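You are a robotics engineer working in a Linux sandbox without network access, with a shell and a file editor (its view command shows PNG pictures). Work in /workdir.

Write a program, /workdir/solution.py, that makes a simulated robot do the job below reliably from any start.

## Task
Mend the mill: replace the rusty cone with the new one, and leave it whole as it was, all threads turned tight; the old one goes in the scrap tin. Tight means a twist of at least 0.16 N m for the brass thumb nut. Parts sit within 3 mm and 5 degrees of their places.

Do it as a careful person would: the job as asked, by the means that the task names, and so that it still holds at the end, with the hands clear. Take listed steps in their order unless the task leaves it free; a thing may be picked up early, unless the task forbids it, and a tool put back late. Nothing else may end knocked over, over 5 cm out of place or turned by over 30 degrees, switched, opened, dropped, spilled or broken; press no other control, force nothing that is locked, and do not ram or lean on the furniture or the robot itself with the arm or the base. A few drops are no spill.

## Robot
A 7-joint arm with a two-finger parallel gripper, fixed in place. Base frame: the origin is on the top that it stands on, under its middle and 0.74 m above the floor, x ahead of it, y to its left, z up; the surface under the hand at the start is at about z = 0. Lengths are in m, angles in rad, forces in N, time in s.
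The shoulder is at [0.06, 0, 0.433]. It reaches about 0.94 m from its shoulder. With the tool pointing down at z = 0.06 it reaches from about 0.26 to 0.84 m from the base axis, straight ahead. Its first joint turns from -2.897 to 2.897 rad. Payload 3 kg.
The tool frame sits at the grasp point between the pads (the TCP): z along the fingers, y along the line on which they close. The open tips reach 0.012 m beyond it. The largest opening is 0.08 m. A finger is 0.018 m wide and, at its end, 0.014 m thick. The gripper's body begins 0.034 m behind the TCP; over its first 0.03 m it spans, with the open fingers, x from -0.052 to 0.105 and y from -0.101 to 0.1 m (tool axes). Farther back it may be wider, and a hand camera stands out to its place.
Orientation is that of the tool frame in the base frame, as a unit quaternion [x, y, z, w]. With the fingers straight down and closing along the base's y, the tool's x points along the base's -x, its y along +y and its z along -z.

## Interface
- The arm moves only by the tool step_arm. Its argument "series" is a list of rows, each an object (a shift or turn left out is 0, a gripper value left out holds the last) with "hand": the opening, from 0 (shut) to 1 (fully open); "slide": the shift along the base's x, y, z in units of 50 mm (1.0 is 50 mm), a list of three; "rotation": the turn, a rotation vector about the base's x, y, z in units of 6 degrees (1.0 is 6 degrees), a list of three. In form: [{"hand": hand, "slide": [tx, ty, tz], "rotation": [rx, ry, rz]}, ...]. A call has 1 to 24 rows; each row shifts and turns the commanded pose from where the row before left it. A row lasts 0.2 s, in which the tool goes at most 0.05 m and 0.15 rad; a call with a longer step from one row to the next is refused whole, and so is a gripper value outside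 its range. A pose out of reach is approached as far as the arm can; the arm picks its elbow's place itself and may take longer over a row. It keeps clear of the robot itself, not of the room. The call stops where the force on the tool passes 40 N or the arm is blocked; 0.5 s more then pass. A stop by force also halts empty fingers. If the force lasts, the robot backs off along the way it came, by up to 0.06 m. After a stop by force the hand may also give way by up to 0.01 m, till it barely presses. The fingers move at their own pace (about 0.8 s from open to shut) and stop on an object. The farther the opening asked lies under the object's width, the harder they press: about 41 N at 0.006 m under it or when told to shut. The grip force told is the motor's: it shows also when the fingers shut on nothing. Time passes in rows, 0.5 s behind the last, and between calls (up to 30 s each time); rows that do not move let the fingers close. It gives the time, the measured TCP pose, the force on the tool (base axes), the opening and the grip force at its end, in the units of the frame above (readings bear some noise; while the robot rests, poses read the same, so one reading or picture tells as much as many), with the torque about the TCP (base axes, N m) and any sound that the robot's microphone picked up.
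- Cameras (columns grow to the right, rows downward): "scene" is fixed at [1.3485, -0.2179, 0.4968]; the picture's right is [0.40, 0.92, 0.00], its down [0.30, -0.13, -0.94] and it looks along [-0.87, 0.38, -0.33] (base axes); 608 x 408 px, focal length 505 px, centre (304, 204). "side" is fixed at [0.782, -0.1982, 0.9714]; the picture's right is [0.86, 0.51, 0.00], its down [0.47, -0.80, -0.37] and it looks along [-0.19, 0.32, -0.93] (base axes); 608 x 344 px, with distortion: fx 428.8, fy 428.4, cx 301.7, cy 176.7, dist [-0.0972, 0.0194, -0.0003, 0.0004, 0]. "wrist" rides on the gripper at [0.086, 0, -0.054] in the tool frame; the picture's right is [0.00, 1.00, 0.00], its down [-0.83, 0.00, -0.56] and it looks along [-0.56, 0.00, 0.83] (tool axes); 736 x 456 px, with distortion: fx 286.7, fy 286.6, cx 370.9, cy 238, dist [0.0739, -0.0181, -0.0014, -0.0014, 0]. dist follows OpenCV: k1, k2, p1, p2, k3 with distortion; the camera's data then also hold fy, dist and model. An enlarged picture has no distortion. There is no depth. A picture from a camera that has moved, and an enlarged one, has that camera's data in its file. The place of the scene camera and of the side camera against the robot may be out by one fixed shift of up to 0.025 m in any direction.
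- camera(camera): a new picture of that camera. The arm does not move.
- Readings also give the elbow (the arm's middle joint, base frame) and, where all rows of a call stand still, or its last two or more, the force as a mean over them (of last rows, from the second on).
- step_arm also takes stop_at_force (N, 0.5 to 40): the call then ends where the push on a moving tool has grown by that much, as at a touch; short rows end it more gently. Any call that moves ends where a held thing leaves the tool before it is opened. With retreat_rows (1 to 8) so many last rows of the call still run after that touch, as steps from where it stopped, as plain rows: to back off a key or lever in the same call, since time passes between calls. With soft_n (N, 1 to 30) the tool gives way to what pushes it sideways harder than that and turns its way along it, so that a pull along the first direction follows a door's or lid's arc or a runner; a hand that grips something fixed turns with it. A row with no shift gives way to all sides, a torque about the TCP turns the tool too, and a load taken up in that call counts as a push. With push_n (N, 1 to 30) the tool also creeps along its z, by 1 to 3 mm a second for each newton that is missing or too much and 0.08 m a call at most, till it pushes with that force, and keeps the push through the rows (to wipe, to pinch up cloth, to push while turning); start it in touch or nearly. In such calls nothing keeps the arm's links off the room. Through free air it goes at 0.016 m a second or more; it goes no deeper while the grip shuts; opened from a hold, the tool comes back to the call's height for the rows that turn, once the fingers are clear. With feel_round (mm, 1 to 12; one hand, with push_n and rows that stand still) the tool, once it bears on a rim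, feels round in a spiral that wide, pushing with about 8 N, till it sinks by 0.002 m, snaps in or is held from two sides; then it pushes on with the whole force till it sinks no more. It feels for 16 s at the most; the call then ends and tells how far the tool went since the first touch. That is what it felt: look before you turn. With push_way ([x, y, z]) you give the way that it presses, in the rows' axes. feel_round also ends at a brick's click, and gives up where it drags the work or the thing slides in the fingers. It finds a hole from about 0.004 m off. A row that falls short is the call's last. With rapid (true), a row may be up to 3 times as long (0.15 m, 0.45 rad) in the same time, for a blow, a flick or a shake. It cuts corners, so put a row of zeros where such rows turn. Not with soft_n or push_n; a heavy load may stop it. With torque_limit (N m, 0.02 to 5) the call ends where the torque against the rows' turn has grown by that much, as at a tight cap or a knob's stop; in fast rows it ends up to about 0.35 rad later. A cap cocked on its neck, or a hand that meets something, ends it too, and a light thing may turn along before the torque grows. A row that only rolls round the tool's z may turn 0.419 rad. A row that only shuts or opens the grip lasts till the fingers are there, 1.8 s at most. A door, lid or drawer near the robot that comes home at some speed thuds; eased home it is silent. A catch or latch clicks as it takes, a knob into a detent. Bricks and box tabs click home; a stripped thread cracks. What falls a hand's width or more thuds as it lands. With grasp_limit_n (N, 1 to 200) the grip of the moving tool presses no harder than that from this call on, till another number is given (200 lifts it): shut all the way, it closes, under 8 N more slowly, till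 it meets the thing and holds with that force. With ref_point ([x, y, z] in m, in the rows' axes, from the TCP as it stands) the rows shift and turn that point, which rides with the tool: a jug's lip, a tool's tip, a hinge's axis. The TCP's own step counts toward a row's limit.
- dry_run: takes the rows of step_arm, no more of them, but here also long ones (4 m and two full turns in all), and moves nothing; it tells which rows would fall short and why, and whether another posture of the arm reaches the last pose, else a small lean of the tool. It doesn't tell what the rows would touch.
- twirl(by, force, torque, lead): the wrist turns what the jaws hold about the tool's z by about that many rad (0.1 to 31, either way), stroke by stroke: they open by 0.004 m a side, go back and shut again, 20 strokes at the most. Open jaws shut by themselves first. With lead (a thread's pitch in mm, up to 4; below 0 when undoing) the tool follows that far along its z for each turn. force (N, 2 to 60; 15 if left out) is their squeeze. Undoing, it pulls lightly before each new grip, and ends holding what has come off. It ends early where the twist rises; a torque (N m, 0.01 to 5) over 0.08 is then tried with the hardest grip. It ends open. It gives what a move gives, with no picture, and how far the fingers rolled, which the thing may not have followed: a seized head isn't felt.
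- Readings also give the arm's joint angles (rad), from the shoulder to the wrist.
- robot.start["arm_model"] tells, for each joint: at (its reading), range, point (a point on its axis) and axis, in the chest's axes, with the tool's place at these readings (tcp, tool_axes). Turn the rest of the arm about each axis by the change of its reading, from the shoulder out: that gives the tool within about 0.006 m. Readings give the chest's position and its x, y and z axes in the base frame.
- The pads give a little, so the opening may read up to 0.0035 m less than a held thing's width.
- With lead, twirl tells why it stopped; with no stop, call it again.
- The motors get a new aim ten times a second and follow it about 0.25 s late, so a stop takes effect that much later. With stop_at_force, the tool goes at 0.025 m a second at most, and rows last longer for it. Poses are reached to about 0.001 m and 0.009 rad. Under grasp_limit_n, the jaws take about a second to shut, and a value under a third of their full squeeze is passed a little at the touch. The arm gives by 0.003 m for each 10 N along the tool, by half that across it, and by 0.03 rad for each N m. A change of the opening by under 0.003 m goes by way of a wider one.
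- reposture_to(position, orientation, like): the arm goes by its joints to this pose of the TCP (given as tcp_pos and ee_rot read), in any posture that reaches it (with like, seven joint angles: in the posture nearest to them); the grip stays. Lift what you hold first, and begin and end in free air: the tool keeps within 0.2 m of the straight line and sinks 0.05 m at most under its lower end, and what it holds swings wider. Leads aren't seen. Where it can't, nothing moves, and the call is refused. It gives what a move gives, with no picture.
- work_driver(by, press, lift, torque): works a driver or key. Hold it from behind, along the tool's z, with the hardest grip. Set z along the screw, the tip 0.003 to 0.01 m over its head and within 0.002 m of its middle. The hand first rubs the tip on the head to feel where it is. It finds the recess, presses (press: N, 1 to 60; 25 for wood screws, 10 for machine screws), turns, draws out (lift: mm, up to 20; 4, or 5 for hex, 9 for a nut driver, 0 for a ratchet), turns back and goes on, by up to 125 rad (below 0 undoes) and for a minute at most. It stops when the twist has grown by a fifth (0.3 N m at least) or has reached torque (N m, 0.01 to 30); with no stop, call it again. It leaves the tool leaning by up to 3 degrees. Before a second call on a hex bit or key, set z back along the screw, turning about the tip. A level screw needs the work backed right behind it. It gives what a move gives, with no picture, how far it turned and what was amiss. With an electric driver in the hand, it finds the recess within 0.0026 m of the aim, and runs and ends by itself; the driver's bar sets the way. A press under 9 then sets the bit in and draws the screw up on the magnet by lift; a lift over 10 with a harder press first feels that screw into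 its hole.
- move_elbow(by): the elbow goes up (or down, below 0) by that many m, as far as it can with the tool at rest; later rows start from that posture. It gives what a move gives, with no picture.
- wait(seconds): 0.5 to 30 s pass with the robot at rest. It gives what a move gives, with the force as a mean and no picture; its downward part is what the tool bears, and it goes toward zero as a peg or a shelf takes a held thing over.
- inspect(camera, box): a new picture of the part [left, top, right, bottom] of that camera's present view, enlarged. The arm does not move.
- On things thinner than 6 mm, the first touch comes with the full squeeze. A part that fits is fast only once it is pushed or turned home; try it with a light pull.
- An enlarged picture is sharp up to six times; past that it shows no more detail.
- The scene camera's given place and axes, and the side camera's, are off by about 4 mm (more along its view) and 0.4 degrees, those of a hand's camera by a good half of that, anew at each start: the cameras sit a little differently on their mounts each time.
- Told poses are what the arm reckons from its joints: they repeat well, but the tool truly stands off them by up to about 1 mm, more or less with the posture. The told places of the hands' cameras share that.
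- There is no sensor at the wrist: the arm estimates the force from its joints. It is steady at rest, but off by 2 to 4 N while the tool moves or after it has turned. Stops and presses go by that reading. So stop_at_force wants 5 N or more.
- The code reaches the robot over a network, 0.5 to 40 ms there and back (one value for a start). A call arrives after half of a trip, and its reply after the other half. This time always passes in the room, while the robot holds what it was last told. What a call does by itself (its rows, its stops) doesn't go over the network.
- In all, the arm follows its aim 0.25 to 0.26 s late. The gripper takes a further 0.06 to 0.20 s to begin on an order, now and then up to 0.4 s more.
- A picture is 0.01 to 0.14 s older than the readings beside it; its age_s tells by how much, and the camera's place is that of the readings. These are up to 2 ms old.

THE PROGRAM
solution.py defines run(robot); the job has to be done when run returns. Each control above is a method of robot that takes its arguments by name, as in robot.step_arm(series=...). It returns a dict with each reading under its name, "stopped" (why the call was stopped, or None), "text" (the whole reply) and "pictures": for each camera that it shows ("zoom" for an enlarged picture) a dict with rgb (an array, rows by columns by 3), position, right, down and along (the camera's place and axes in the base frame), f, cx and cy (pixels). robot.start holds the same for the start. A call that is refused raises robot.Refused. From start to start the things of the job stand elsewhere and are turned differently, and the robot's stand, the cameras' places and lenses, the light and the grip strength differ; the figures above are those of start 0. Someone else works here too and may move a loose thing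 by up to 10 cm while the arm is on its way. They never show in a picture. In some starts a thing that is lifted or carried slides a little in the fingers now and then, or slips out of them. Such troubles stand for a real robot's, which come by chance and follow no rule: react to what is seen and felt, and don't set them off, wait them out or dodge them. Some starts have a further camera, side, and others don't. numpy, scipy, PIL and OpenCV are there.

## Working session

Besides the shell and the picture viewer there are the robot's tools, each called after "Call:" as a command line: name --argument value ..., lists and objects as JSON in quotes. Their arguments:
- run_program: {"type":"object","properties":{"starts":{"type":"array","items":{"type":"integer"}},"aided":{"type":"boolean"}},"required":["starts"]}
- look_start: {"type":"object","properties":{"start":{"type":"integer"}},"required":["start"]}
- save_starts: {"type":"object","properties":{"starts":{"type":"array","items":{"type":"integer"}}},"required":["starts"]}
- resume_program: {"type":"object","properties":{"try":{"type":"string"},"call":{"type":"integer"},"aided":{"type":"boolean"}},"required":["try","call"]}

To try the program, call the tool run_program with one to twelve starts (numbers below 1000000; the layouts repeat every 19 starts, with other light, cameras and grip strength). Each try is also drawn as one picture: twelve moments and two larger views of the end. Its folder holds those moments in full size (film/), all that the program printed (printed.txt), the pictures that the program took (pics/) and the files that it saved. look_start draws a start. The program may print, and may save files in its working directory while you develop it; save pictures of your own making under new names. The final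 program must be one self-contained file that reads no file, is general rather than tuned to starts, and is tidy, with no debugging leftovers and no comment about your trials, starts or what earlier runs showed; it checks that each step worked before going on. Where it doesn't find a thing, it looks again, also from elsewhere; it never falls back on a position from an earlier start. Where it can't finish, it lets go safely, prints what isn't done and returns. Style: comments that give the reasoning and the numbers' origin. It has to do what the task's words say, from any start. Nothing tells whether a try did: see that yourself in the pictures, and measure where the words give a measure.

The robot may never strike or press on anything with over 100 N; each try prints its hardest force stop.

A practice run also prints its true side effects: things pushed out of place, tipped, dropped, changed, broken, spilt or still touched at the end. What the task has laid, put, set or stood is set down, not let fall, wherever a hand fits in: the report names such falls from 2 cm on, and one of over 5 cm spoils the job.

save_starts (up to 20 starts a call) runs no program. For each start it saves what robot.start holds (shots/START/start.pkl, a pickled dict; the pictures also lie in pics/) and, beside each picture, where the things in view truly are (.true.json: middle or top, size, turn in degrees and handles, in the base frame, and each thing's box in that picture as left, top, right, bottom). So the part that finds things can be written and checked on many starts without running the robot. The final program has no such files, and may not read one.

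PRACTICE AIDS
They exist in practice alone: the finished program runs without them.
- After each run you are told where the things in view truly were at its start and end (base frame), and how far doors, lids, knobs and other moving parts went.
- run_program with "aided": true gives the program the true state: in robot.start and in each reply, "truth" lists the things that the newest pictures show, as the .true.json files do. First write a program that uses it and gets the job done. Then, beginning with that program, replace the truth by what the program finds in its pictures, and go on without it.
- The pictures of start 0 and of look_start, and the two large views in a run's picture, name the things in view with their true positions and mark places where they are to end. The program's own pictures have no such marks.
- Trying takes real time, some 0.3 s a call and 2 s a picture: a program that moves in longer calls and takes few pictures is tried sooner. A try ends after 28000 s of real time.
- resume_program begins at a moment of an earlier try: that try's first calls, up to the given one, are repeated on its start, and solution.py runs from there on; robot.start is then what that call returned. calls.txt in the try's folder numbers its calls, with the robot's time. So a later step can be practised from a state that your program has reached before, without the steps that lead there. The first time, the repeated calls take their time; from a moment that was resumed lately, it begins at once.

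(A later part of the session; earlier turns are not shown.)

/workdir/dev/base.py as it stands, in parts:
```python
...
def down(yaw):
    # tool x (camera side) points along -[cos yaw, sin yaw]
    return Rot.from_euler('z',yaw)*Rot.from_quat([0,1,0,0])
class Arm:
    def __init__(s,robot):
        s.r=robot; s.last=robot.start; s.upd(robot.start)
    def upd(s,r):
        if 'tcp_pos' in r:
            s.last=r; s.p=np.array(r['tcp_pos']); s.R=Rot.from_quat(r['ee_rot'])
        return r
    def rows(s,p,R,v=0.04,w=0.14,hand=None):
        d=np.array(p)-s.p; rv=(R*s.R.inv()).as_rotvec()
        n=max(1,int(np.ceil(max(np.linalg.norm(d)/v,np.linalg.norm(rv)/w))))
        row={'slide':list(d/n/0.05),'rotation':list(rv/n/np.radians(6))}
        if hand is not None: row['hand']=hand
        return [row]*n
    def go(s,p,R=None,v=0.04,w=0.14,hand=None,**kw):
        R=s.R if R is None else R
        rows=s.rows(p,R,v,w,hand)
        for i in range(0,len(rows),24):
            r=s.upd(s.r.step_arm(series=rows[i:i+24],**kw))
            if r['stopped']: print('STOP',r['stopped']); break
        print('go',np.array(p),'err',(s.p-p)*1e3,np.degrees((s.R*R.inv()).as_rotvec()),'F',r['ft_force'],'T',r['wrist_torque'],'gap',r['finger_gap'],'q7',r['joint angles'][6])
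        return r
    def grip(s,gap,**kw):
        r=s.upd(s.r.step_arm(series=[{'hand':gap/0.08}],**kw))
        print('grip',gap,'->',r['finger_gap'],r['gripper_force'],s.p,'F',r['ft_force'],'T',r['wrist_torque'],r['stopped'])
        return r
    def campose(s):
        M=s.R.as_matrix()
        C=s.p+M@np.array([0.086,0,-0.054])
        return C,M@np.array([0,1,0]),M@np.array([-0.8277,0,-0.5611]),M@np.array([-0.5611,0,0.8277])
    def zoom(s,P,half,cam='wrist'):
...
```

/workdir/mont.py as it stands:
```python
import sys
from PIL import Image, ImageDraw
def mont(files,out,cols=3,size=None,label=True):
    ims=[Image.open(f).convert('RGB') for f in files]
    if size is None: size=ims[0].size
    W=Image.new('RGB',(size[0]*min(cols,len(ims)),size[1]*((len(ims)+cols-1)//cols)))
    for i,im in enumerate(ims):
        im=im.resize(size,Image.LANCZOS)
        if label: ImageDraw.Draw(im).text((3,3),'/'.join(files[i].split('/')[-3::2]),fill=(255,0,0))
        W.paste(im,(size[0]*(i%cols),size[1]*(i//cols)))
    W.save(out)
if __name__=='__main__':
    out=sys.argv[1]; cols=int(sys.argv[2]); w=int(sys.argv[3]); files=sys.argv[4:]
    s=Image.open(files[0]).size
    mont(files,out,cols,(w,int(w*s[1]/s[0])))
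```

Call:
run_program --starts '[2]'

```text
start 2: the program ran to its end; ended at 42 s after 41 calls; force stops 0; side effects: none; picture: runs/004_start2/film.png
truly, at the start (base frame, m): new cone middle [0.648, 0.04, 0.045], turned 80.0 degrees; brass hopper middle [0.5, 0.12, 0.117], turned 0.0 degrees; hopper lid middle [0.5, 0.12, 0.146], turned 0.0 degrees; mill crank middle [0.535, 0.12, 0.176], turned 0.0 degrees; brass thumb nut middle [0.5, 0.12, 0.182], turned 0.0 degrees; scrap top [0.711, 0.179, 0.004], turned 83.0 degrees; poppy mill leaflet middle [0.496, 0.46, 0.133], turned -1.0 degrees
truly, at the end (base frame, m): new cone middle [0.648, 0.04, 0.045], turned 80.0 degrees; brass hopper middle [0.5, 0.12, 0.117], turned 0.0 degrees; hopper lid middle [0.5, 0.12, 0.146], turned 0.0 degrees; mill crank middle [0.535, 0.12, 0.176], turned 0.0 degrees; brass thumb nut middle [0.5, 0.12, 0.182], turned 0.0 degrees; scrap top [0.711, 0.179, 0.004], turned 83.0 degrees
-2.2] [0.68, -0.88, -2.18] [0.29, 0.01, -0.2] [0.634, -0.061, -0.368, 2.515, -0.033, 0.686, -1.281] 24.9
rot [-0.2 -0.  -0.3] [1.0, 0.005, 0.0, 0.001] [1.0, 0.5, -2.0] None [0.24, -0.03, -0.33] [0.661, -0.063, -0.396, 2.519, -0.042, 0.681, -2.854] 26.2
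wait [-0.1 -0.1 -0.4] [1.0, 0.001, 0.0, 0.001] [0.7, 0.7, -1.8] [0.71, 0.58, -2.01] [0.22, -0.03, -0.31] [0.66, -0.061, -0.394, 2.517, -0.042, 0.682, -2.845] 27.3
rot [ 0.1 -0.2 -0.4] [-0.703, 0.711, 0.001, -0.001] [-0.3, 0.9, -1.2] None [0.05, -0.06, -0.22] [0.572, -0.058, -0.309, 2.515, -0.028, 0.686, -1.274] 28.6
wait [ 0.1 -0.1 -0.4] [-0.707, 0.707, 0.001, -0.001] [0.0, 0.8, -1.2] [0.09, 0.82, -1.42] [0.08, -0.05, -0.23] [0.574, -0.058, -0.309, 2.515, -0.028, 0.686, -1.283] 29.6
rot [ 0.1 -0.1 -0.4] [0.003, 1.0, 0.001, 0.001] [0.8, -0.6, -0.8] None [0.2, 0.2, 0.02] [0.492, -0.058, -0.227, 2.519, -0.019, 0.679, 0.288] 31.0
wait [ 0.1 -0.1 -0.4] [-0.001, 1.0, 0.001, 0.001] [-0.3, -0.7, -0.1] [0.27, -0.72, -0.21] [0.23, 0.1, 0.0] [0.492, -0.058, -0.227, 2.519, -0.019, 0.679, 0.278] 32.0
xy [ 0.2 -1.2 -0.1] [-0.001, 1.0, 0.002, 0.0] [-0.7, 0.2, -1.7] None [0.03, -0.04, -0.05] [0.372, 0.037, -0.333, 2.403, 0.024, 0.705, 0.019] 33.3
wait [-0.1 -0.4 -0.2] [-0.001, 1.0, 0.001, 0.001] [-1.4, -0.9, -1.1] [-1.24, -0.56, -1.19] [0.14, -0.09, -0.07] [0.374, 0.035, -0.332, 2.405, 0.019, 0.702, 0.024] 34.4
xy [-0.3 -0.3 -0.1] [-0.001, 1.0, 0.002, 0.0] [-1.0, 0.0, -1.5] None [0.16, -0.19, 0.07] [0.309, 0.195, -0.461, 2.21, 0.131, 0.763, -0.241] 35.7
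wait [-0.4  0.2 -0.1] [-0.001, 1.0, 0.001, 0.001] [-1.6, 0.2, -1.5] [-1.46, 0.13, -1.58] [0.12, -0.23, 0.06] [0.311, 0.194, -0.461, 2.211, 0.127, 0.759, -0.236] 36.7
xy [-0.1 -0.2 -0.7] [-0.001, 1.0, 0.002, -0.001] [-1.4, -0.2, -0.7] None [0.03, 0.02, -0.14] [0.134, 0.4, -0.461, 1.93, 0.234, 0.866, -0.45] 38.1
wait [ 0.1  0.  -0.4] [-0.001, 1.0, 0.001, 0.001] [-0.4, -0.9, -0.6] [-0.77, -0.8, -0.48] [0.1, 0.12, -0.09] [0.136, 0.4, -0.461, 1.932, 0.232, 0.862, -0.447] 39.1
{'stopped': None, 'text': 'would fall short: row 1, 2 (row 1: the arm is stretched; short by 0.009 m and 0.0 rad; no clear posture reaches the last pose from here)', 'would fall short': 'row 1, 2 (row 1: the arm is stretched; short by 0.009 m and 0.0 rad; no clear posture reaches the last pose from here)', 'pictures': {}}
grip 0.03 -> 0.03 0.1 [ 0.6521 -0.1792  0.2995] F [-0.5, -1.0, -0.5] T [0.11, 0.08, -0.1] None
grip 0.0 -> 0.0 32.6 [ 0.6521 -0.1792  0.2995] F [-0.5, -0.8, -0.5] T [0.12, 0.09, -0.1] None
```

```bash
cd /workdir; d=$(ls -d runs/* | tail -1); head -22 $d/printed.txt; python3 mont.py m.png 2 736 $(ls $d/pics/*.png | grep -v 000_)
```

```text
go [0.5  0.12 0.3 ] err [-0.3  1.1 -0.5] [0. 0. 0.] F [-0.6, -0.5, -1.3] T [0.14, -0.04, -0.07] gap 0.0799 q7 0.297
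wait [-0.3  1.  -0.5] [0.0, 1.0, 0.0, 0.0] [0.1, -0.2, -1.0] [-0.07, -0.27, -1.33] [0.11, 0.05, -0.06] [0.627, -0.066, -0.36, 2.524, -0.037, 0.679, 0.297] 4.0
wait [-0.3  1.  -0.5] [0.0, 1.0, 0.0, 0.0] [0.0, -0.1, -0.9] [-0.07, -0.25, -0.92] [0.08, 0.03, -0.05] [0.627, -0.066, -0.36, 2.524, -0.037, 0.679, 0.297] 5.0
wait [-0.3  1.  -0.5] [0.0, 1.0, 0.0, 0.0] [0.1, -0.2, -0.7] [0.1, -0.04, -0.83] [0.1, 0.04, -0.07] [0.627, -0.066, -0.36, 2.524, -0.037, 0.679, 0.297] 6.0
zero [-0.3 -0.7 -0.4] [0.0, 1.0, 0.0, 0.0] [1.0, -0.2, -1.7] [0.22, -0.26, -0.85] [0.13, 0.15, -0.04] [0.625, -0.068, -0.361, 2.525, -0.038, 0.679, 0.293] 7.5
zero [-0.3 -0.5 -0.4] [0.0, 1.0, 0.0, 0.0] [0.5, -0.1, -1.1] [0.67, -0.17, -1.3] [0.13, 0.12, -0.04] [0.625, -0.068, -0.361, 2.525, -0.038, 0.679, 0.293] 8.3
zero [-0.3 -0.5 -0.4] [0.0, 1.0, 0.0, 0.0] [0.8, 0.2, -0.8] [0.64, -0.05, -0.74] [0.1, 0.14, -0.06] [0.625, -0.068, -0.361, 2.525, -0.038, 0.679, 0.293] 9.0
zero [-0.3 -0.5 -0.4] [0.0, 1.0, 0.0, 0.0] [0.9, 0.6, -1.0] [0.89, 0.45, -0.82] [0.05, 0.13, -0.09] [0.625, -0.068, -0.361, 2.525, -0.038, 0.679, 0.293] 9.7
x.5 [-0.2  0.2 -0.4] [0.0, 1.0, 0.0, 0.0] [0.4, -0.3, -1.4] None [0.13, 0.03, -0.11] [0.625, -0.065, -0.361, 2.524, -0.037, 0.679, 0.293] 10.5
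x.5 [-0.7  0.2 -0.4] [0.0, 1.0, 0.0, 0.0] [0.4, 0.0, -1.5] None [0.09, 0.04, -0.11] [0.625, -0.065, -0.361, 2.524, -0.037, 0.679, 0.293] 11.2
x.5 [-0.5 -0.6 -0.4] [0.0, 1.0, 0.0, 0.0] [0.8, 0.0, -0.6] None [0.07, 0.08, -0.16] [0.625, -0.065, -0.361, 2.522, -0.037, 0.679, 0.291] 12.0
x.5 [ 0.1  0.2 -0.3] [0.0, 1.0, 0.0, 0.0] [0.7, -0.2, -1.9] None [0.06, 0.06, -0.12] [0.625, -0.061, -0.361, 2.519, -0.035, 0.681, 0.291] 12.7
y.2 [ 0.1 -0.1 -0.3] [0.0, 1.0, 0.0, 0.0] [0.4, 0.0, -2.0] None [0.05, 0.04, -0.14] [0.625, -0.061, -0.361, 2.519, -0.035, 0.681, 0.291] 13.4
y.2 [ 0.1 -0.3 -0.3] [0.0, 1.0, 0.0, 0.0] [0.1, -0.1, -2.2] None [0.05, -0.02, -0.13] [0.625, -0.061, -0.361, 2.519, -0.035, 0.681, 0.291] 14.2
y.2 [ 0.1 -0.5 -0.3] [0.0, 1.0, 0.0, 0.0] [0.3, -0.5, -1.9] None [0.09, 0.02, -0.13] [0.625, -0.061, -0.361, 2.519, -0.035, 0.681, 0.291] 14.9
y.2 [ 0.1 -0.7 -0.3] [0.0, 1.0, 0.0, 0.0] [0.3, -0.6, -2.2] None [0.08, 0.02, -0.13] [0.625, -0.061, -0.361, 2.519, -0.035, 0.681, 0.291] 15.7
z-20 [ 0.2 -0.6 -0.1] [0.0, 1.0, 0.0, 0.0] [-1.7, -0.1, 0.0] None [0.11, -0.18, -0.04] [0.625, -0.012, -0.36, 2.529, -0.007, 0.625, 0.271] 16.6
z-20 [-0.5 -0.3 -0.1] [0.0, 1.0, 0.0, 0.0] [-0.5, 0.0, 1.0] None [0.19, 0.05, 0.11] [0.623, 0.037, -0.354, 2.538, 0.024, 0.569, 0.25] 17.6
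z-20 [-0.1 -0.5 -0.2] [0.0, 1.0, 0.0, 0.0] [0.9, -0.6, 0.2] None [0.25, 0.17, 0.05] [0.618, 0.093, -0.344, 2.541, 0.063, 0.515, 0.222] 18.5
z-20 [ 0.3 -0.3  0. ] [0.0, 1.0, 0.0, 0.0] [0.3, -1.4, 0.0] None [0.19, 0.13, 0.17] [0.609, 0.148, -0.328, 2.541, 0.108, 0.463, 0.188] 19.4
z+40 0 [-0.3 -0.2 -0.6] [0.0, 1.0, 0.0, 0.0] [-0.1, -1.1, -1.2] [-0.29, -0.7, -1.43] [0.18, 0.11, -0.03] [0.616, 0.038, -0.346, 2.538, 0.024, 0.567, 0.25] 21.0
z+40 0 [ 0.  -0.2  0. ] [0.0, 1.0, 0.0, 0.0] [-0.9, 0.2, -2.1] [-0.83, -0.16, -2.05] [0.09, 0.08, -0.14] [0.607, -0.061, -0.342, 2.519, -0.033, 0.682, 0.291] 22.5
```

View /workdir/m.png

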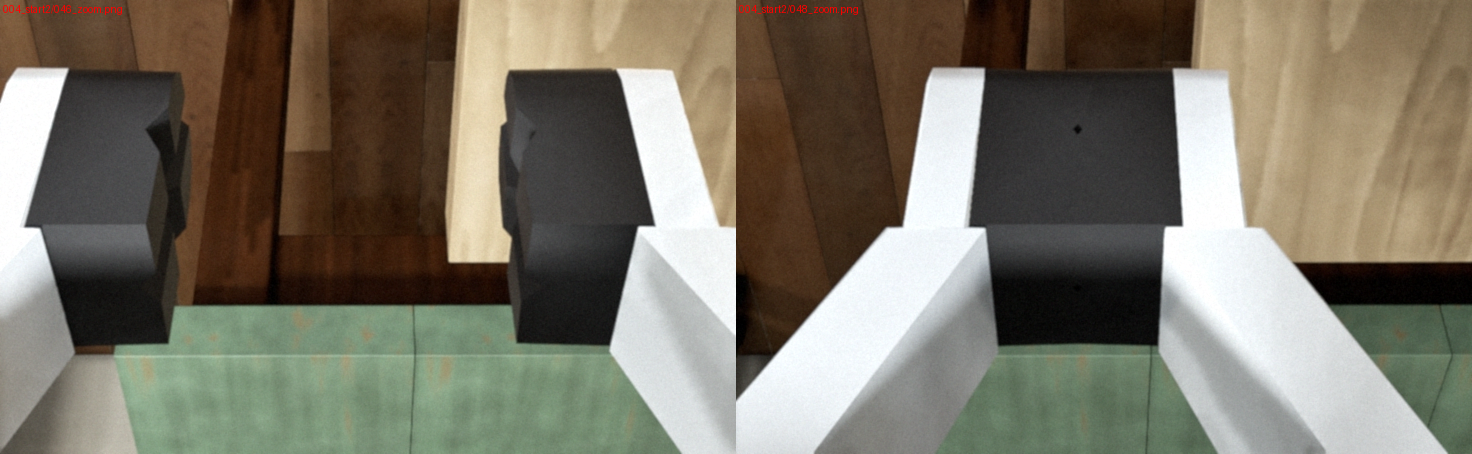

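```bash
cd /workdir; python3 - <<'E'
s=open('dev/base.py').read()
s=s.replace("s.r=robot; s.last=robot.start; s.upd(robot.start)","s.r=robot; s.last=robot.start; s.upd(robot.start); s.sync()\n    def sync(s): s.cp=s.p.copy(); s.cR=s.R")
s=s.replace("d=np.array(p)-s.p; rv=(R*s.R.inv()).as_rotvec()","d=np.array(p)-s.cp; rv=(R*s.cR.inv()).as_rotvec()")
s=s.replace("R=s.R if R is None else R","R=s.cR if R is None else R")
s=s.replace("if r['stopped']: print('STOP',r['stopped']); break\n","if r['stopped']: print('STOP',r['stopped']); break\n        if r['stopped']: s.sync()\n        else: s.cp=np.array(p,float); s.cR=R\n")
s=s.replace("    def campose(s):","""    def roll(s,ang,dz=0,step=0.4,**kw):
        n=int(np.ceil(abs(ang)/step))
        r=s.upd(s.r.step_arm(series=[{'slide':[0,0,dz/n/0.05],'rotation':[0,0,ang/n/np.radians(6)]}]*n,**kw))
        if r['stopped']: print('STOP',r['stopped']); s.sync()
        else: s.cp=s.cp+[0,0,dz]; s.cR=Rot.from_euler('z',ang)*s.cR
        print('roll %.2f'%ang,s.p,'F',r['ft_force'],'T',r['wrist_torque'],'gap',r['finger_gap'],'q7',r['joint angles'][6],r['clock'])
        return r
    def tr(s,*names):
        for t in s.last.get('truth',[]):
            if any(n in t['name'] for n in names): print('   TRUE',t['name'],t.get('centre'),t['size'],t['yaw'],t.get('tilt'),t.get('foot_top_z'))
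    def campose(s):""")
open('dev/base.py','w').write(s)
E
cat > dev/e3.py <<'E'
def run(robot):
    a=Arm(robot)
    M=np.array([0.5,0.12,0])
    a.go(M+[0,0,0.30],down(0))
    a.go(M+[0,0,0.23],down(-np.pi/2),hand=0.5)
    z=0.1875
    a.go(M+[0,0,z])
    t=time.time()
    for k in range(12):
        a.grip(0.0,grasp_limit_n=30)
        a.roll(np.radians(300),dz=0.00125*300/360)
        z=a.cp[2]
        r=a.go(M+[0,0,z+0.002]); 
        if r['ft_force'][2]>-3.5 and k>1:
            r=a.go(M+[0,0,z+0.004]);
            if r['ft_force'][2]>-4: print('free'); break
        a.go(M+[0,0,z]); 
        a.grip(0.038)
        a.roll(-np.radians(300))
        a.tr('nut','crank'); print('real',time.time()-t)
    a.go(M+[0,0,0.23])
    a.zoom(M+[0,0,0.19],0.04)
    a.zoom(M+[0,0,0.19],0.04,'scene')
E
cat dev/base.py dev/e3.py > solution.py
```

```text
(no output)
```

Call:
run_program --starts '[2]' --aided true

```text
start 2: the program ran to its end; ended at 95 s after 52 calls; force stops 0; side effects: pm nut is still touched; picture: runs/005_start2/film.png
truly, at the start (base frame, m): new cone middle [0.648, 0.04, 0.045], turned 80.0 degrees; brass hopper middle [0.5, 0.12, 0.117], turned 0.0 degrees; hopper lid middle [0.5, 0.12, 0.146], turned 0.0 degrees; mill crank middle [0.535, 0.12, 0.176], turned 0.0 degrees; brass thumb nut middle [0.5, 0.12, 0.182], turned 0.0 degrees; scrap top [0.711, 0.179, 0.004], turned 83.0 degrees; poppy mill leaflet middle [0.496, 0.46, 0.133], turned -1.0 degrees
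truly, at the end (base frame, m): new cone middle [0.648, 0.04, 0.045], turned 80.0 degrees; brass hopper middle [0.5, 0.12, 0.117], turned 0.0 degrees; hopper lid middle [0.5, 0.12, 0.146], turned 0.0 degrees; mill crank middle [0.535, 0.12, 0.176], turned 0.0 degrees; brass thumb nut middle [0.5, 0.12, 0.225], turned -120.0 degrees; rusty cone middle [0.5, 0.12, 0.128], turned 0.0 degrees; scrap top [0.711, 0.179, 0.004], turned 83.0 degrees; scrap tin middle [0.711, 0.179, 0.015], turned 83.0 degrees; poppy mill leaflet middle [0.496, 0.46, 0.133], turned -1.0 degrees
029, 0.016] 60.0 0 [0.179, 0.195]
real 44.42887902259827
grip 0.0 -> 0.0289 25.5 [0.5003 0.12   0.1948] F [-2.4, -0.6, 0.1] T [0.11, -0.14, 0.05] None
roll 5.24 [0.5002 0.1199 0.196 ] F [0.9, 0.6, -0.9] T [0.12, 0.01, -0.34] gap 0.0289 q7 -3.19 69.5
go [0.5    0.12   0.1957] err [ 0.2  -0.1   0.25] [-0.     -0.     -0.0929] F [2.7, 1.3, -7.8] T [0.08, 0.0, -0.33] gap 0.0289 q7 -3.19
go [0.5    0.12   0.1937] err [ 0.2  -0.1   2.25] [-0.     -0.     -0.0929] F [0.0, 0.3, -1.8] T [0.12, 0.05, -0.35] gap 0.0289 q7 -3.189
grip 0.038 -> 0.0378 0.0 [0.5002 0.1199 0.196 ] F [0.8, 0.7, -1.6] T [0.09, 0.04, -0.37] None
roll -5.24 [0.5    0.12   0.1958] F [-2.1, -1.2, 0.1] T [0.14, 0.01, 0.17] gap 0.0378 q7 1.747 75.2
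   TRUE mill crank [0.535, 0.12, 0.176] [0.099, 0.03, 0.038] 0.0 3 [0.155, 0.197]
   TRUE brass thumb nut [0.5, 0.12, 0.188] [0.029, 0.029, 0.016] 0.0 0 [0.18, 0.196]
real 53.297802209854126
grip 0.0 -> 0.0286 25.4 [0.5002 0.12   0.1957] F [-2.0, -1.0, -0.2] T [0.12, 0.05, 0.17] None
roll 5.24 [0.5002 0.1199 0.1966] F [2.9, 0.4, -5.1] T [0.12, 0.07, -0.36] gap 0.0286 q7 -3.204 81.1
go [0.5    0.12   0.1968] err [ 0.2    -0.1    -0.1917] [ 0.1403 -0.081   0.0178] F [5.5, 1.4, -12.2] T [0.08, 0.03, -0.39] gap 0.0286 q7 -3.203
go [0.5    0.12   0.1948] err [ 0.2    -0.1     1.8083] [ 0.1403 -0.081   0.0178] F [2.3, 0.7, -5.6] T [0.09, 0.01, -0.39] gap 0.0286 q7 -3.203
grip 0.038 -> 0.0378 0.1 [0.5003 0.1199 0.1976] F [0.9, 1.0, 0.0] T [-0.02, 0.03, -0.37] None
roll -5.24 [0.5002 0.1201 0.1973] F [-1.5, -0.6, -0.9] T [-0.02, 0.02, 0.2] gap 0.0378 q7 1.754 87.6
   TRUE mill crank [0.535, 0.12, 0.176] [0.099, 0.03, 0.038] 0.0 3 [0.155, 0.197]
   TRUE brass thumb nut [0.5, 0.12, 0.189] [0.029, 0.029, 0.016] -60.0 0 [0.181, 0.197]
real 62.77032947540283
grip 0.0 -> 0.0289 26.2 [0.5003 0.1203 0.197 ] F [-2.3, -1.4, 0.6] T [0.02, -0.06, 0.19] None
roll 5.24 [0.5002 0.12   0.1981] F [1.6, 0.0, -1.4] T [0.19, 0.16, -0.42] gap 0.0289 q7 -3.206 92.6
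go [0.5    0.12   0.1978] err [ 0.     -0.1     2.4667] [-0.1107 -0.0297  0.0178] F [1.5, 1.1, -2.8] T [0.05, 0.12, -0.4] gap 0.0289 q7 -3.21
go [0.5    0.12   0.1998] err [-0.1     0.2     2.4667] [-0.1107 -0.0297  0.0178] F [1.9, 0.3, -3.7] T [0.16, 0.17, -0.41] gap 0.0289 q7 -3.215
free
go [0.5  0.12 0.23] err [ 0.1 -0.2  3.5] [-0.1107 -0.0297 -0.0929] F [1.1, 0.7, -1.8] T [0.03, 0.13, -0.36] gap 0.0289 q7 -3.302
zoom wrist [281, 185, 459, 363] 2.57 times; it has a
zoom scene [230, 239, 284, 293] 7.56 times; it has a
```

```bash
cd /workdir; d=$(ls -d runs/* | tail -1); cut -c1-170 $d/printed.txt | head -90; python3 mont.py m.png 2 736 $(ls $d/pics/*.png | grep -v 000_)
```

```text
go [0.5  0.12 0.3 ] err [-0.3  1.1 -0.5] [0. 0. 0.] F [-0.6, -0.5, -1.3] T [0.14, -0.04, -0.07] gap 0.0799 q7 0.297
go [0.5  0.12 0.23] err [ 0.2 -0.3  0.5] [ 0.1621  0.     -0.    ] F [-1.6, -1.8, 0.1] T [0.14, -0.08, 0.21] gap 0.04 q7 1.773
go [0.5    0.12   0.1875] err [ 0.3 -0.5 -0.7] [ 0.1621  0.     -0.    ] F [-0.4, -1.2, 0.2] T [0.21, 0.14, 0.15] gap 0.04 q7 1.665
grip 0.0 -> 0.0286 25.6 [0.5003 0.1196 0.1877] F [-1.3, -0.7, 0.9] T [0.16, 0.05, 0.09] None
roll 5.24 [0.4998 0.1197 0.1889] F [1.7, 0.0, -1.5] T [-0.01, 0.11, -0.27] gap 0.0286 q7 -3.149 12.6
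go [0.5    0.12   0.1905] err [-0.2    -0.3    -1.6417] [-0.1107 -0.0297  0.0178] F [2.7, 1.6, -8.0] T [-0.02, 0.06, -0.25] gap 0.0286 q7 -3.145
go [0.5    0.12   0.1885] err [-0.2    -0.3     0.3583] [-0.1107 -0.0297  0.0178] F [0.0, 1.6, -3.2] T [-0.04, 0.02, -0.23] gap 0.0286 q7 -3.145
grip 0.038 -> 0.0378 0.0 [0.4998 0.1197 0.1889] F [1.4, 0.1, -2.0] T [0.07, 0.01, -0.27] None
roll -5.24 [0.5002 0.1197 0.1889] F [-2.1, -1.8, -1.2] T [0.27, -0.07, 0.17] gap 0.0378 q7 1.695 18.3
   TRUE mill crank [0.535, 0.12, 0.176] [0.099, 0.03, 0.038] 0.0 3 [0.155, 0.197]
   TRUE brass thumb nut [0.5, 0.12, 0.183] [0.029, 0.029, 0.016] -60.0 0 [0.175, 0.191]
real 8.140063762664795
grip 0.0 -> 0.0289 25.8 [0.5001 0.1198 0.1887] F [-0.5, -2.3, -0.4] T [0.25, 0.07, 0.16] None
roll 5.24 [0.5001 0.1196 0.1897] F [1.6, 0.0, -2.3] T [0.19, -0.02, -0.36] gap 0.0289 q7 -3.173 23.3
go [0.5    0.12   0.1916] err [ 0.1    -0.4    -1.8833] [0.1107 0.0297 0.0178] F [3.3, 0.0, -7.7] T [0.25, -0.04, -0.34] gap 0.0289 q7 -3.171
go [0.5    0.12   0.1896] err [ 0.1    -0.4     0.1167] [0.1107 0.0297 0.0178] F [1.0, -0.4, -5.1] T [0.27, -0.08, -0.33] gap 0.0289 q7 -3.171
grip 0.038 -> 0.0378 0.0 [0.5002 0.1196 0.1898] F [1.0, -0.6, -1.9] T [0.28, -0.05, -0.37] None
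roll -5.24 [0.5004 0.1194 0.1898] F [-2.3, -0.6, -0.3] T [0.12, -0.03, 0.14] gap 0.0378 q7 1.709 29.1
   TRUE mill crank [0.535, 0.12, 0.176] [0.099, 0.03, 0.038] 0.0 3 [0.155, 0.197]
   TRUE brass thumb nut [0.5, 0.12, 0.184] [0.029, 0.029, 0.016] -120.0 0 [0.176, 0.192]
real 16.953275203704834
grip 0.0 -> 0.0286 25.7 [0.5003 0.1196 0.1897] F [-2.0, -0.9, 0.2] T [0.14, 0.0, 0.11] None
roll 5.24 [0.5002 0.1199 0.1912] F [2.2, -0.2, -5.6] T [0.2, 0.03, -0.3] gap 0.0286 q7 -3.171 34.7
go [0.5    0.12   0.1926] err [ 0.2   -0.1   -1.425] [ 0.1404 -0.0811 -0.2036] F [5.0, 1.1, -12.2] T [0.16, 0.05, -0.27] gap 0.0286 q7 -3.173
go [0.5    0.12   0.1906] err [ 0.2   -0.1    0.575] [ 0.0297 -0.1107 -0.2036] F [1.7, 0.1, -6.1] T [0.16, 0.04, -0.27] gap 0.0286 q7 -3.171
grip 0.038 -> 0.0378 0.1 [0.4999 0.1199 0.1897] F [0.3, -0.1, -1.0] T [0.18, 0.01, -0.3] None
roll -5.24 [0.4997 0.12   0.1918] F [-1.9, -1.6, 0.2] T [0.14, -0.12, 0.19] gap 0.0378 q7 1.726 41.9
   TRUE mill crank [0.535, 0.12, 0.176] [0.099, 0.03, 0.038] 0.0 3 [0.155, 0.197]
   TRUE brass thumb nut [0.5, 0.12, 0.185] [0.029, 0.029, 0.016] 180.0 0 [0.177, 0.193]
real 26.828421354293823
grip 0.0 -> 0.0286 25.6 [0.5003 0.1199 0.1918] F [-1.9, -1.3, -0.1] T [0.14, -0.18, 0.17] None
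roll 5.24 [0.5003 0.1201 0.1931] F [0.7, 1.5, -0.3] T [0.07, -0.07, -0.24] gap 0.0286 q7 -3.175 47.0
go [0.5    0.12   0.1937] err [ 0.3     0.1    -0.5667] [-0.1107 -0.0297  0.0178] F [2.5, 1.9, -8.3] T [0.08, -0.15, -0.22] gap 0.0286 q7 -3.173
go [0.5    0.12   0.1917] err [0.3    0.1    1.4333] [-0.2213 -0.0593  0.0178] F [-0.4, 1.6, -1.9] T [0.02, -0.18, -0.25] gap 0.0286 q7 -3.171
grip 0.038 -> 0.0378 0.0 [0.5003 0.1201 0.193 ] F [0.5, 0.5, -2.4] T [0.13, -0.1, -0.29] None
roll -5.24 [0.5001 0.1199 0.1932] F [-1.6, -0.9, -1.0] T [0.19, -0.04, 0.12] gap 0.0378 q7 1.728 52.9
   TRUE mill crank [0.535, 0.12, 0.176] [0.099, 0.03, 0.038] 0.0 3 [0.155, 0.197]
   TRUE brass thumb nut [0.5, 0.12, 0.186] [0.029, 0.029, 0.016] 120.0 0 [0.178, 0.194]
real 35.47500419616699
grip 0.0 -> 0.0289 25.8 [0.5002 0.1198 0.1931] F [-1.3, -1.9, 0.6] T [0.26, -0.04, 0.06] None
roll 5.24 [0.4999 0.1197 0.1941] F [1.2, 0.0, -4.4] T [0.12, -0.06, -0.26] gap 0.0289 q7 -3.182 58.1
go [0.5    0.12   0.1947] err [-0.1    -0.3    -0.6083] [ 0.1404 -0.0811 -0.2036] F [2.4, 0.0, -8.7] T [0.2, -0.02, -0.22] gap 0.0289 q7 -3.18
go [0.5    0.12   0.1927] err [-0.1    -0.3     1.3917] [ 0.1404 -0.0811 -0.2036] F [0.3, 0.1, -4.6] T [0.19, -0.02, -0.23] gap 0.0289 q7 -3.18
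grip 0.038 -> 0.0378 0.0 [0.5001 0.1197 0.1943] F [-0.1, 0.1, -0.8] T [0.19, 0.0, -0.2] None
roll -5.24 [0.4999 0.1196 0.1941] F [-1.8, -0.4, -0.3] T [0.05, -0.15, 0.13] gap 0.0378 q7 1.742 64.4
   TRUE mill crank [0.535, 0.12, 0.176] [0.099, 0.03, 0.038] 0.0 3 [0.155, 0.197]
   TRUE brass thumb nut [0.5, 0.12, 0.187] [0.029, 0.029, 0.016] 60.0 0 [0.179, 0.195]
real 44.42887902259827
grip 0.0 -> 0.0289 25.5 [0.5003 0.12   0.1948] F [-2.4, -0.6, 0.1] T [0.11, -0.14, 0.05] None
roll 5.24 [0.5002 0.1199 0.196 ] F [0.9, 0.6, -0.9] T [0.12, 0.01, -0.34] gap 0.0289 q7 -3.19 69.5
go [0.5    0.12   0.1957] err [ 0.2  -0.1   0.25] [-0.     -0.     -0.0929] F [2.7, 1.3, -7.8] T [0.08, 0.0, -0.33] gap 0.0289 q7 -3.19
go [0.5    0.12   0.1937] err [ 0.2  -0.1   2.25] [-0.     -0.     -0.0929] F [0.0, 0.3, -1.8] T [0.12, 0.05, -0.35] gap 0.0289 q7 -3.189
grip 0.038 -> 0.0378 0.0 [0.5002 0.1199 0.196 ] F [0.8, 0.7, -1.6] T [0.09, 0.04, -0.37] None
roll -5.24 [0.5    0.12   0.1958] F [-2.1, -1.2, 0.1] T [0.14, 0.01, 0.17] gap 0.0378 q7 1.747 75.2
   TRUE mill crank [0.535, 0.12, 0.176] [0.099, 0.03, 0.038] 0.0 3 [0.155, 0.197]
   TRUE brass thumb nut [0.5, 0.12, 0.188] [0.029, 0.029, 0.016] 0.0 0 [0.18, 0.196]
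real 53.297802209854126
grip 0.0 -> 0.0286 25.4 [0.5002 0.12   0.1957] F [-2.0, -1.0, -0.2] T [0.12, 0.05, 0.17] None
roll 5.24 [0.5002 0.1199 0.1966] F [2.9, 0.4, -5.1] T [0.12, 0.07, -0.36] gap 0.0286 q7 -3.204 81.1
go [0.5    0.12   0.1968] err [ 0.2    -0.1    -0.1917] [ 0.1403 -0.081   0.0178] F [5.5, 1.4, -12.2] T [0.08, 0.03, -0.39] gap 0.0286 q7 -3.203
go [0.5    0.12   0.1948] err [ 0.2    -0.1     1.8083] [ 0.1403 -0.081   0.0178] F [2.3, 0.7, -5.6] T [0.09, 0.01, -0.39] gap 0.0286 q7 -3.203
grip 0.038 -> 0.0378 0.1 [0.5003 0.1199 0.1976] F [0.9, 1.0, 0.0] T [-0.02, 0.03, -0.37] None
roll -5.24 [0.5002 0.1201 0.1973] F [-1.5, -0.6, -0.9] T [-0.02, 0.02, 0.2] gap 0.0378 q7 1.754 87.6
   TRUE mill crank [0.535, 0.12, 0.176] [0.099, 0.03, 0.038] 0.0 3 [0.155, 0.197]
   TRUE brass thumb nut [0.5, 0.12, 0.189] [0.029, 0.029, 0.016] -60.0 0 [0.181, 0.197]
real 62.77032947540283
grip 0.0 -> 0.0289 26.2 [0.5003 0.1203 0.197 ] F [-2.3, -1.4, 0.6] T [0.02, -0.06, 0.19] None
roll 5.24 [0.5002 0.12   0.1981] F [1.6, 0.0, -1.4] T [0.19, 0.16, -0.42] gap 0.0289 q7 -3.206 92.6
go [0.5    0.12   0.1978] err [ 0.     -0.1     2.4667] [-0.1107 -0.0297  0.0178] F [1.5, 1.1, -2.8] T [0.05, 0.12, -0.4] gap 0.0289 q7 -3.21
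go [0.5    0.12   0.1998] err [-0.1     0.2     2.4667] [-0.1107 -0.0297  0.0178] F [1.9, 0.3, -3.7] T [0.16, 0.17, -0.41] gap 0.0289 q7 -3.215
free
go [0.5  0.12 0.23] err [ 0.1 -0.2  3.5] [-0.1107 -0.0297 -0.0929] F [1.1, 0.7, -1.8] T [0.03, 0.13, -0.36] gap 0.0289 q7 -3.302
zoom wrist [281, 185, 459, 363] 2.57 times; it has a
zoom scene [230, 239, 284, 293] 7.56 times; it has a
```

View /workdir/m.png

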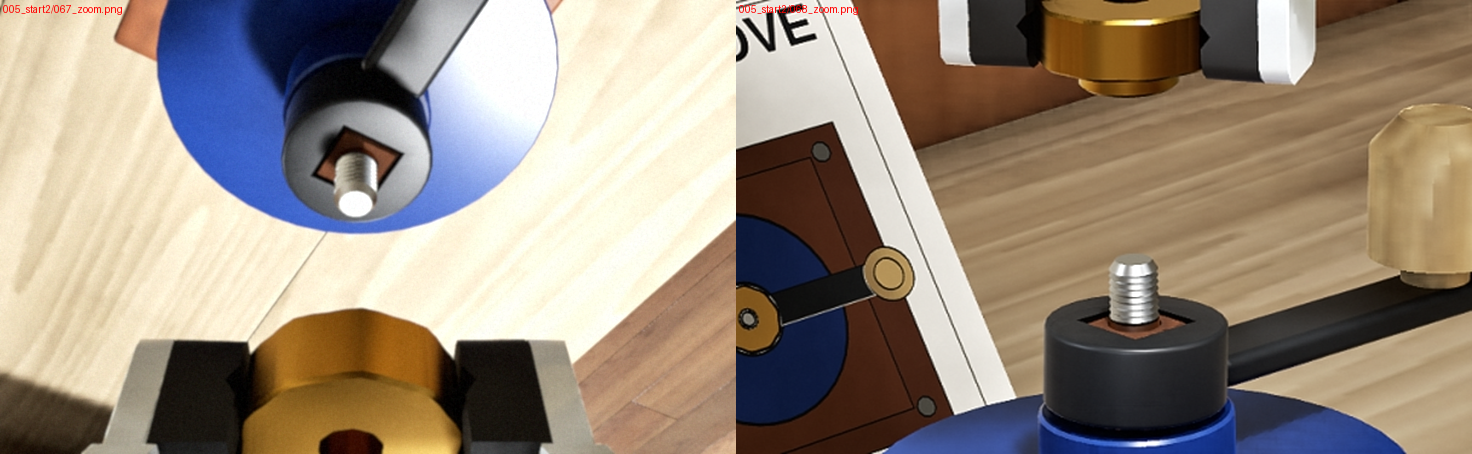

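```bash
cd /workdir; cat > dev/geo.py <<'E'
import numpy as np, cv2, json, pickle, glob
def load(path):
    c=json.load(open(path.replace('.png','.json')))
    c={k:(np.array(v,float) if isinstance(v,list) else v) for k,v in c.items()}
    c['rgb']=cv2.imread(path)[:,:,::-1].copy(); return c
def project(c,P):
    d=np.asarray(P,float)-c['position']; Z=d@c['along']; x=d@c['right']/Z; y=d@c['down']/Z
    if 'dist' in c:
        k1,k2,p1,p2,k3=c['dist']; r2=x*x+y*y; k=1+k1*r2+k2*r2**2+k3*r2**3
        x,y=x*k+2*p1*x*y+p2*(r2+2*x*x), y*k+p1*(r2+2*y*y)+2*p2*x*y
        Z=np.where(r2>2.5,-1,Z)
    uv=np.stack([c['f']*x+c['cx'],c.get('fy',c['f'])*y+c['cy']],-1)
    return np.where((Z>0)[...,None],uv,-1e4)
def ray(c,uv):
    uv=np.asarray(uv,float); x=(uv[...,0]-c['cx'])/c['f']; y=(uv[...,1]-c['cy'])/c.get('fy',c['f'])
    return x[...,None]*c['right']+y[...,None]*c['down']+c['along']
def onplane(c,uv,z):
    d=ray(c,uv); return c['position']+d*((z-c['position'][2])/d[...,2])[...,None]
def truths(s):
    th={}
    for f in glob.glob(f'/workdir/shots/{s}/pics/*.true.json'):
        for t in json.load(open(f))['things']: th[t['name']]=t
    return th
E
cat > ortho.py <<'E'
import sys; sys.path.insert(0,'dev')
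from geo import *
tiles=[]
for s in range(19):
    th=truths(s); m=np.array(th['brass hopper']['centre'][:2]); a=np.radians(th['brass hopper']['yaw'])
    R=np.array([[np.cos(a),-np.sin(a)],[np.sin(a),np.cos(a)]])
    xs=np.arange(-0.65,0.55,0.0027); ys=np.arange(0.5,-0.35,-0.0027)
    X,Y=np.meshgrid(xs,ys); P=np.dstack([np.dstack([X,Y])@R.T+m,0*X])
    c=load(f'shots/{s}/pics/000_side.png'); uv=project(c,P).astype(np.float32)
    im=cv2.remap(c['rgb'],uv[...,0],uv[...,1],cv2.INTER_LINEAR)
    def px(p): return (int((p[0]+0.65)/0.0027),int((0.5-p[1])/0.0027))
    b=R.T@(-m); cv2.circle(im,px(b),3,(255,0,0),-1)
    for r in (0.3,0.75): cv2.circle(im,px(b),int(r/0.0027),(255,0,0),1)
    for g in np.arange(-0.6,0.6,0.1):
        for h in np.arange(-0.3,0.5,0.1): cv2.circle(im,px((g,h)),1,(0,0,255) if abs(g)+abs(h)>1e-6 else (0,255,0),-1)
    cv2.putText(im,str(s),(5,20),0,0.7,(255,255,0),2); tiles.append(im)
    rel=lambda n,k='centre': np.round(R.T@(np.array(th[n][k][:2])-m),3) if n in th else None
    print(s,'base',b.round(3),'cone',rel('new cone'),'tin',rel('scrap','top'),'leaf',rel('poppy mill leaflet'),'r_cone %.2f r_tin %.2f'%(np.hypot(*th['new cone']['centre'][:2]),np.hypot(*th['scrap']['top'][:2])))
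tiles.append(0*tiles[0])
cv2.imwrite('m.png',np.vstack([np.hstack(tiles[i:i+4]) for i in range(0,20,4)])[:,:,::-1])
E
python3 ortho.py
```

```text
0 base [-0.55 -0.12] cone [ 0.165 -0.039] tin [0.242 0.073] leaf None r_cone 0.72 r_tin 0.82
1 base [-0.5  -0.12] cone [ 0.186 -0.016] tin [0.248 0.121] leaf [-0.117  0.26 ] r_cone 0.69 r_tin 0.79
2 base [-0.5  -0.12] cone [ 0.148 -0.08 ] tin [0.211 0.059] leaf [-0.004  0.34 ] r_cone 0.65 r_tin 0.73
3 base [-0.5  -0.07] cone [ 0.051 -0.106] tin [ 0.294 -0.134] leaf None r_cone 0.55 r_tin 0.80
4 base [-0.55 -0.12] cone [ 0.209 -0.02 ] tin [ 0.254 -0.135] leaf None r_cone 0.77 r_tin 0.80
5 base [-0.4  -0.12] cone [ 0.119 -0.052] tin [ 0.272 -0.012] leaf None r_cone 0.52 r_tin 0.68
6 base [-0.35 -0.12] cone [ 0.171 -0.13 ] tin [0.355 0.048] leaf [0.088 0.346] r_cone 0.52 r_tin 0.72
7 base [-0.45 -0.12] cone [0.012 0.121] tin [0.25  0.061] leaf None r_cone 0.52 r_tin 0.72
8 base [-0.45 -0.12] cone [0.206 0.081] tin [ 0.338 -0.037] leaf None r_cone 0.69 r_tin 0.79
9 base [-0.55 -0.12] cone [ 0.139 -0.038] tin [ 0.285 -0.064] leaf None r_cone 0.69 r_tin 0.84
10 base [-0.4  -0.07] cone [0.047 0.093] tin [ 0.212 -0.017] leaf None r_cone 0.48 r_tin 0.61
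11 base [-0.45 -0.12] cone [-0.018 -0.109] tin [ 0.248 -0.113] leaf None r_cone 0.43 r_tin 0.70
12 base [-0.5    0.129] cone [0.164 0.089] tin [ 0.227 -0.064] leaf [0.045 0.267] r_cone 0.67 r_tin 0.75
13 base [-0.4  -0.12] cone [ 0.059 -0.151] tin [ 0.191 -0.001] leaf None r_cone 0.46 r_tin 0.60
14 base [-0.5  -0.07] cone [0.149 0.033] tin [0.297 0.017] leaf None r_cone 0.66 r_tin 0.80
15 base [-0.5   0.03] cone [ 0.05  -0.144] tin [ 0.211 -0.033] leaf [-0.112  0.276] r_cone 0.58 r_tin 0.71
16 base [-0.5   0.03] cone [0.19  0.115] tin [ 0.243 -0.006] leaf [0.122 0.296] r_cone 0.70 r_tin 0.74
17 base [-0.549 -0.07 ] cone [ 0.149 -0.071] tin [0.327 0.07 ] leaf None r_cone 0.70 r_tin 0.89
18 base [-0.5  -0.12] cone [0.132 0.063] tin [ 0.251 -0.047] leaf [0.047 0.218] r_cone 0.66 r_tin 0.75
```

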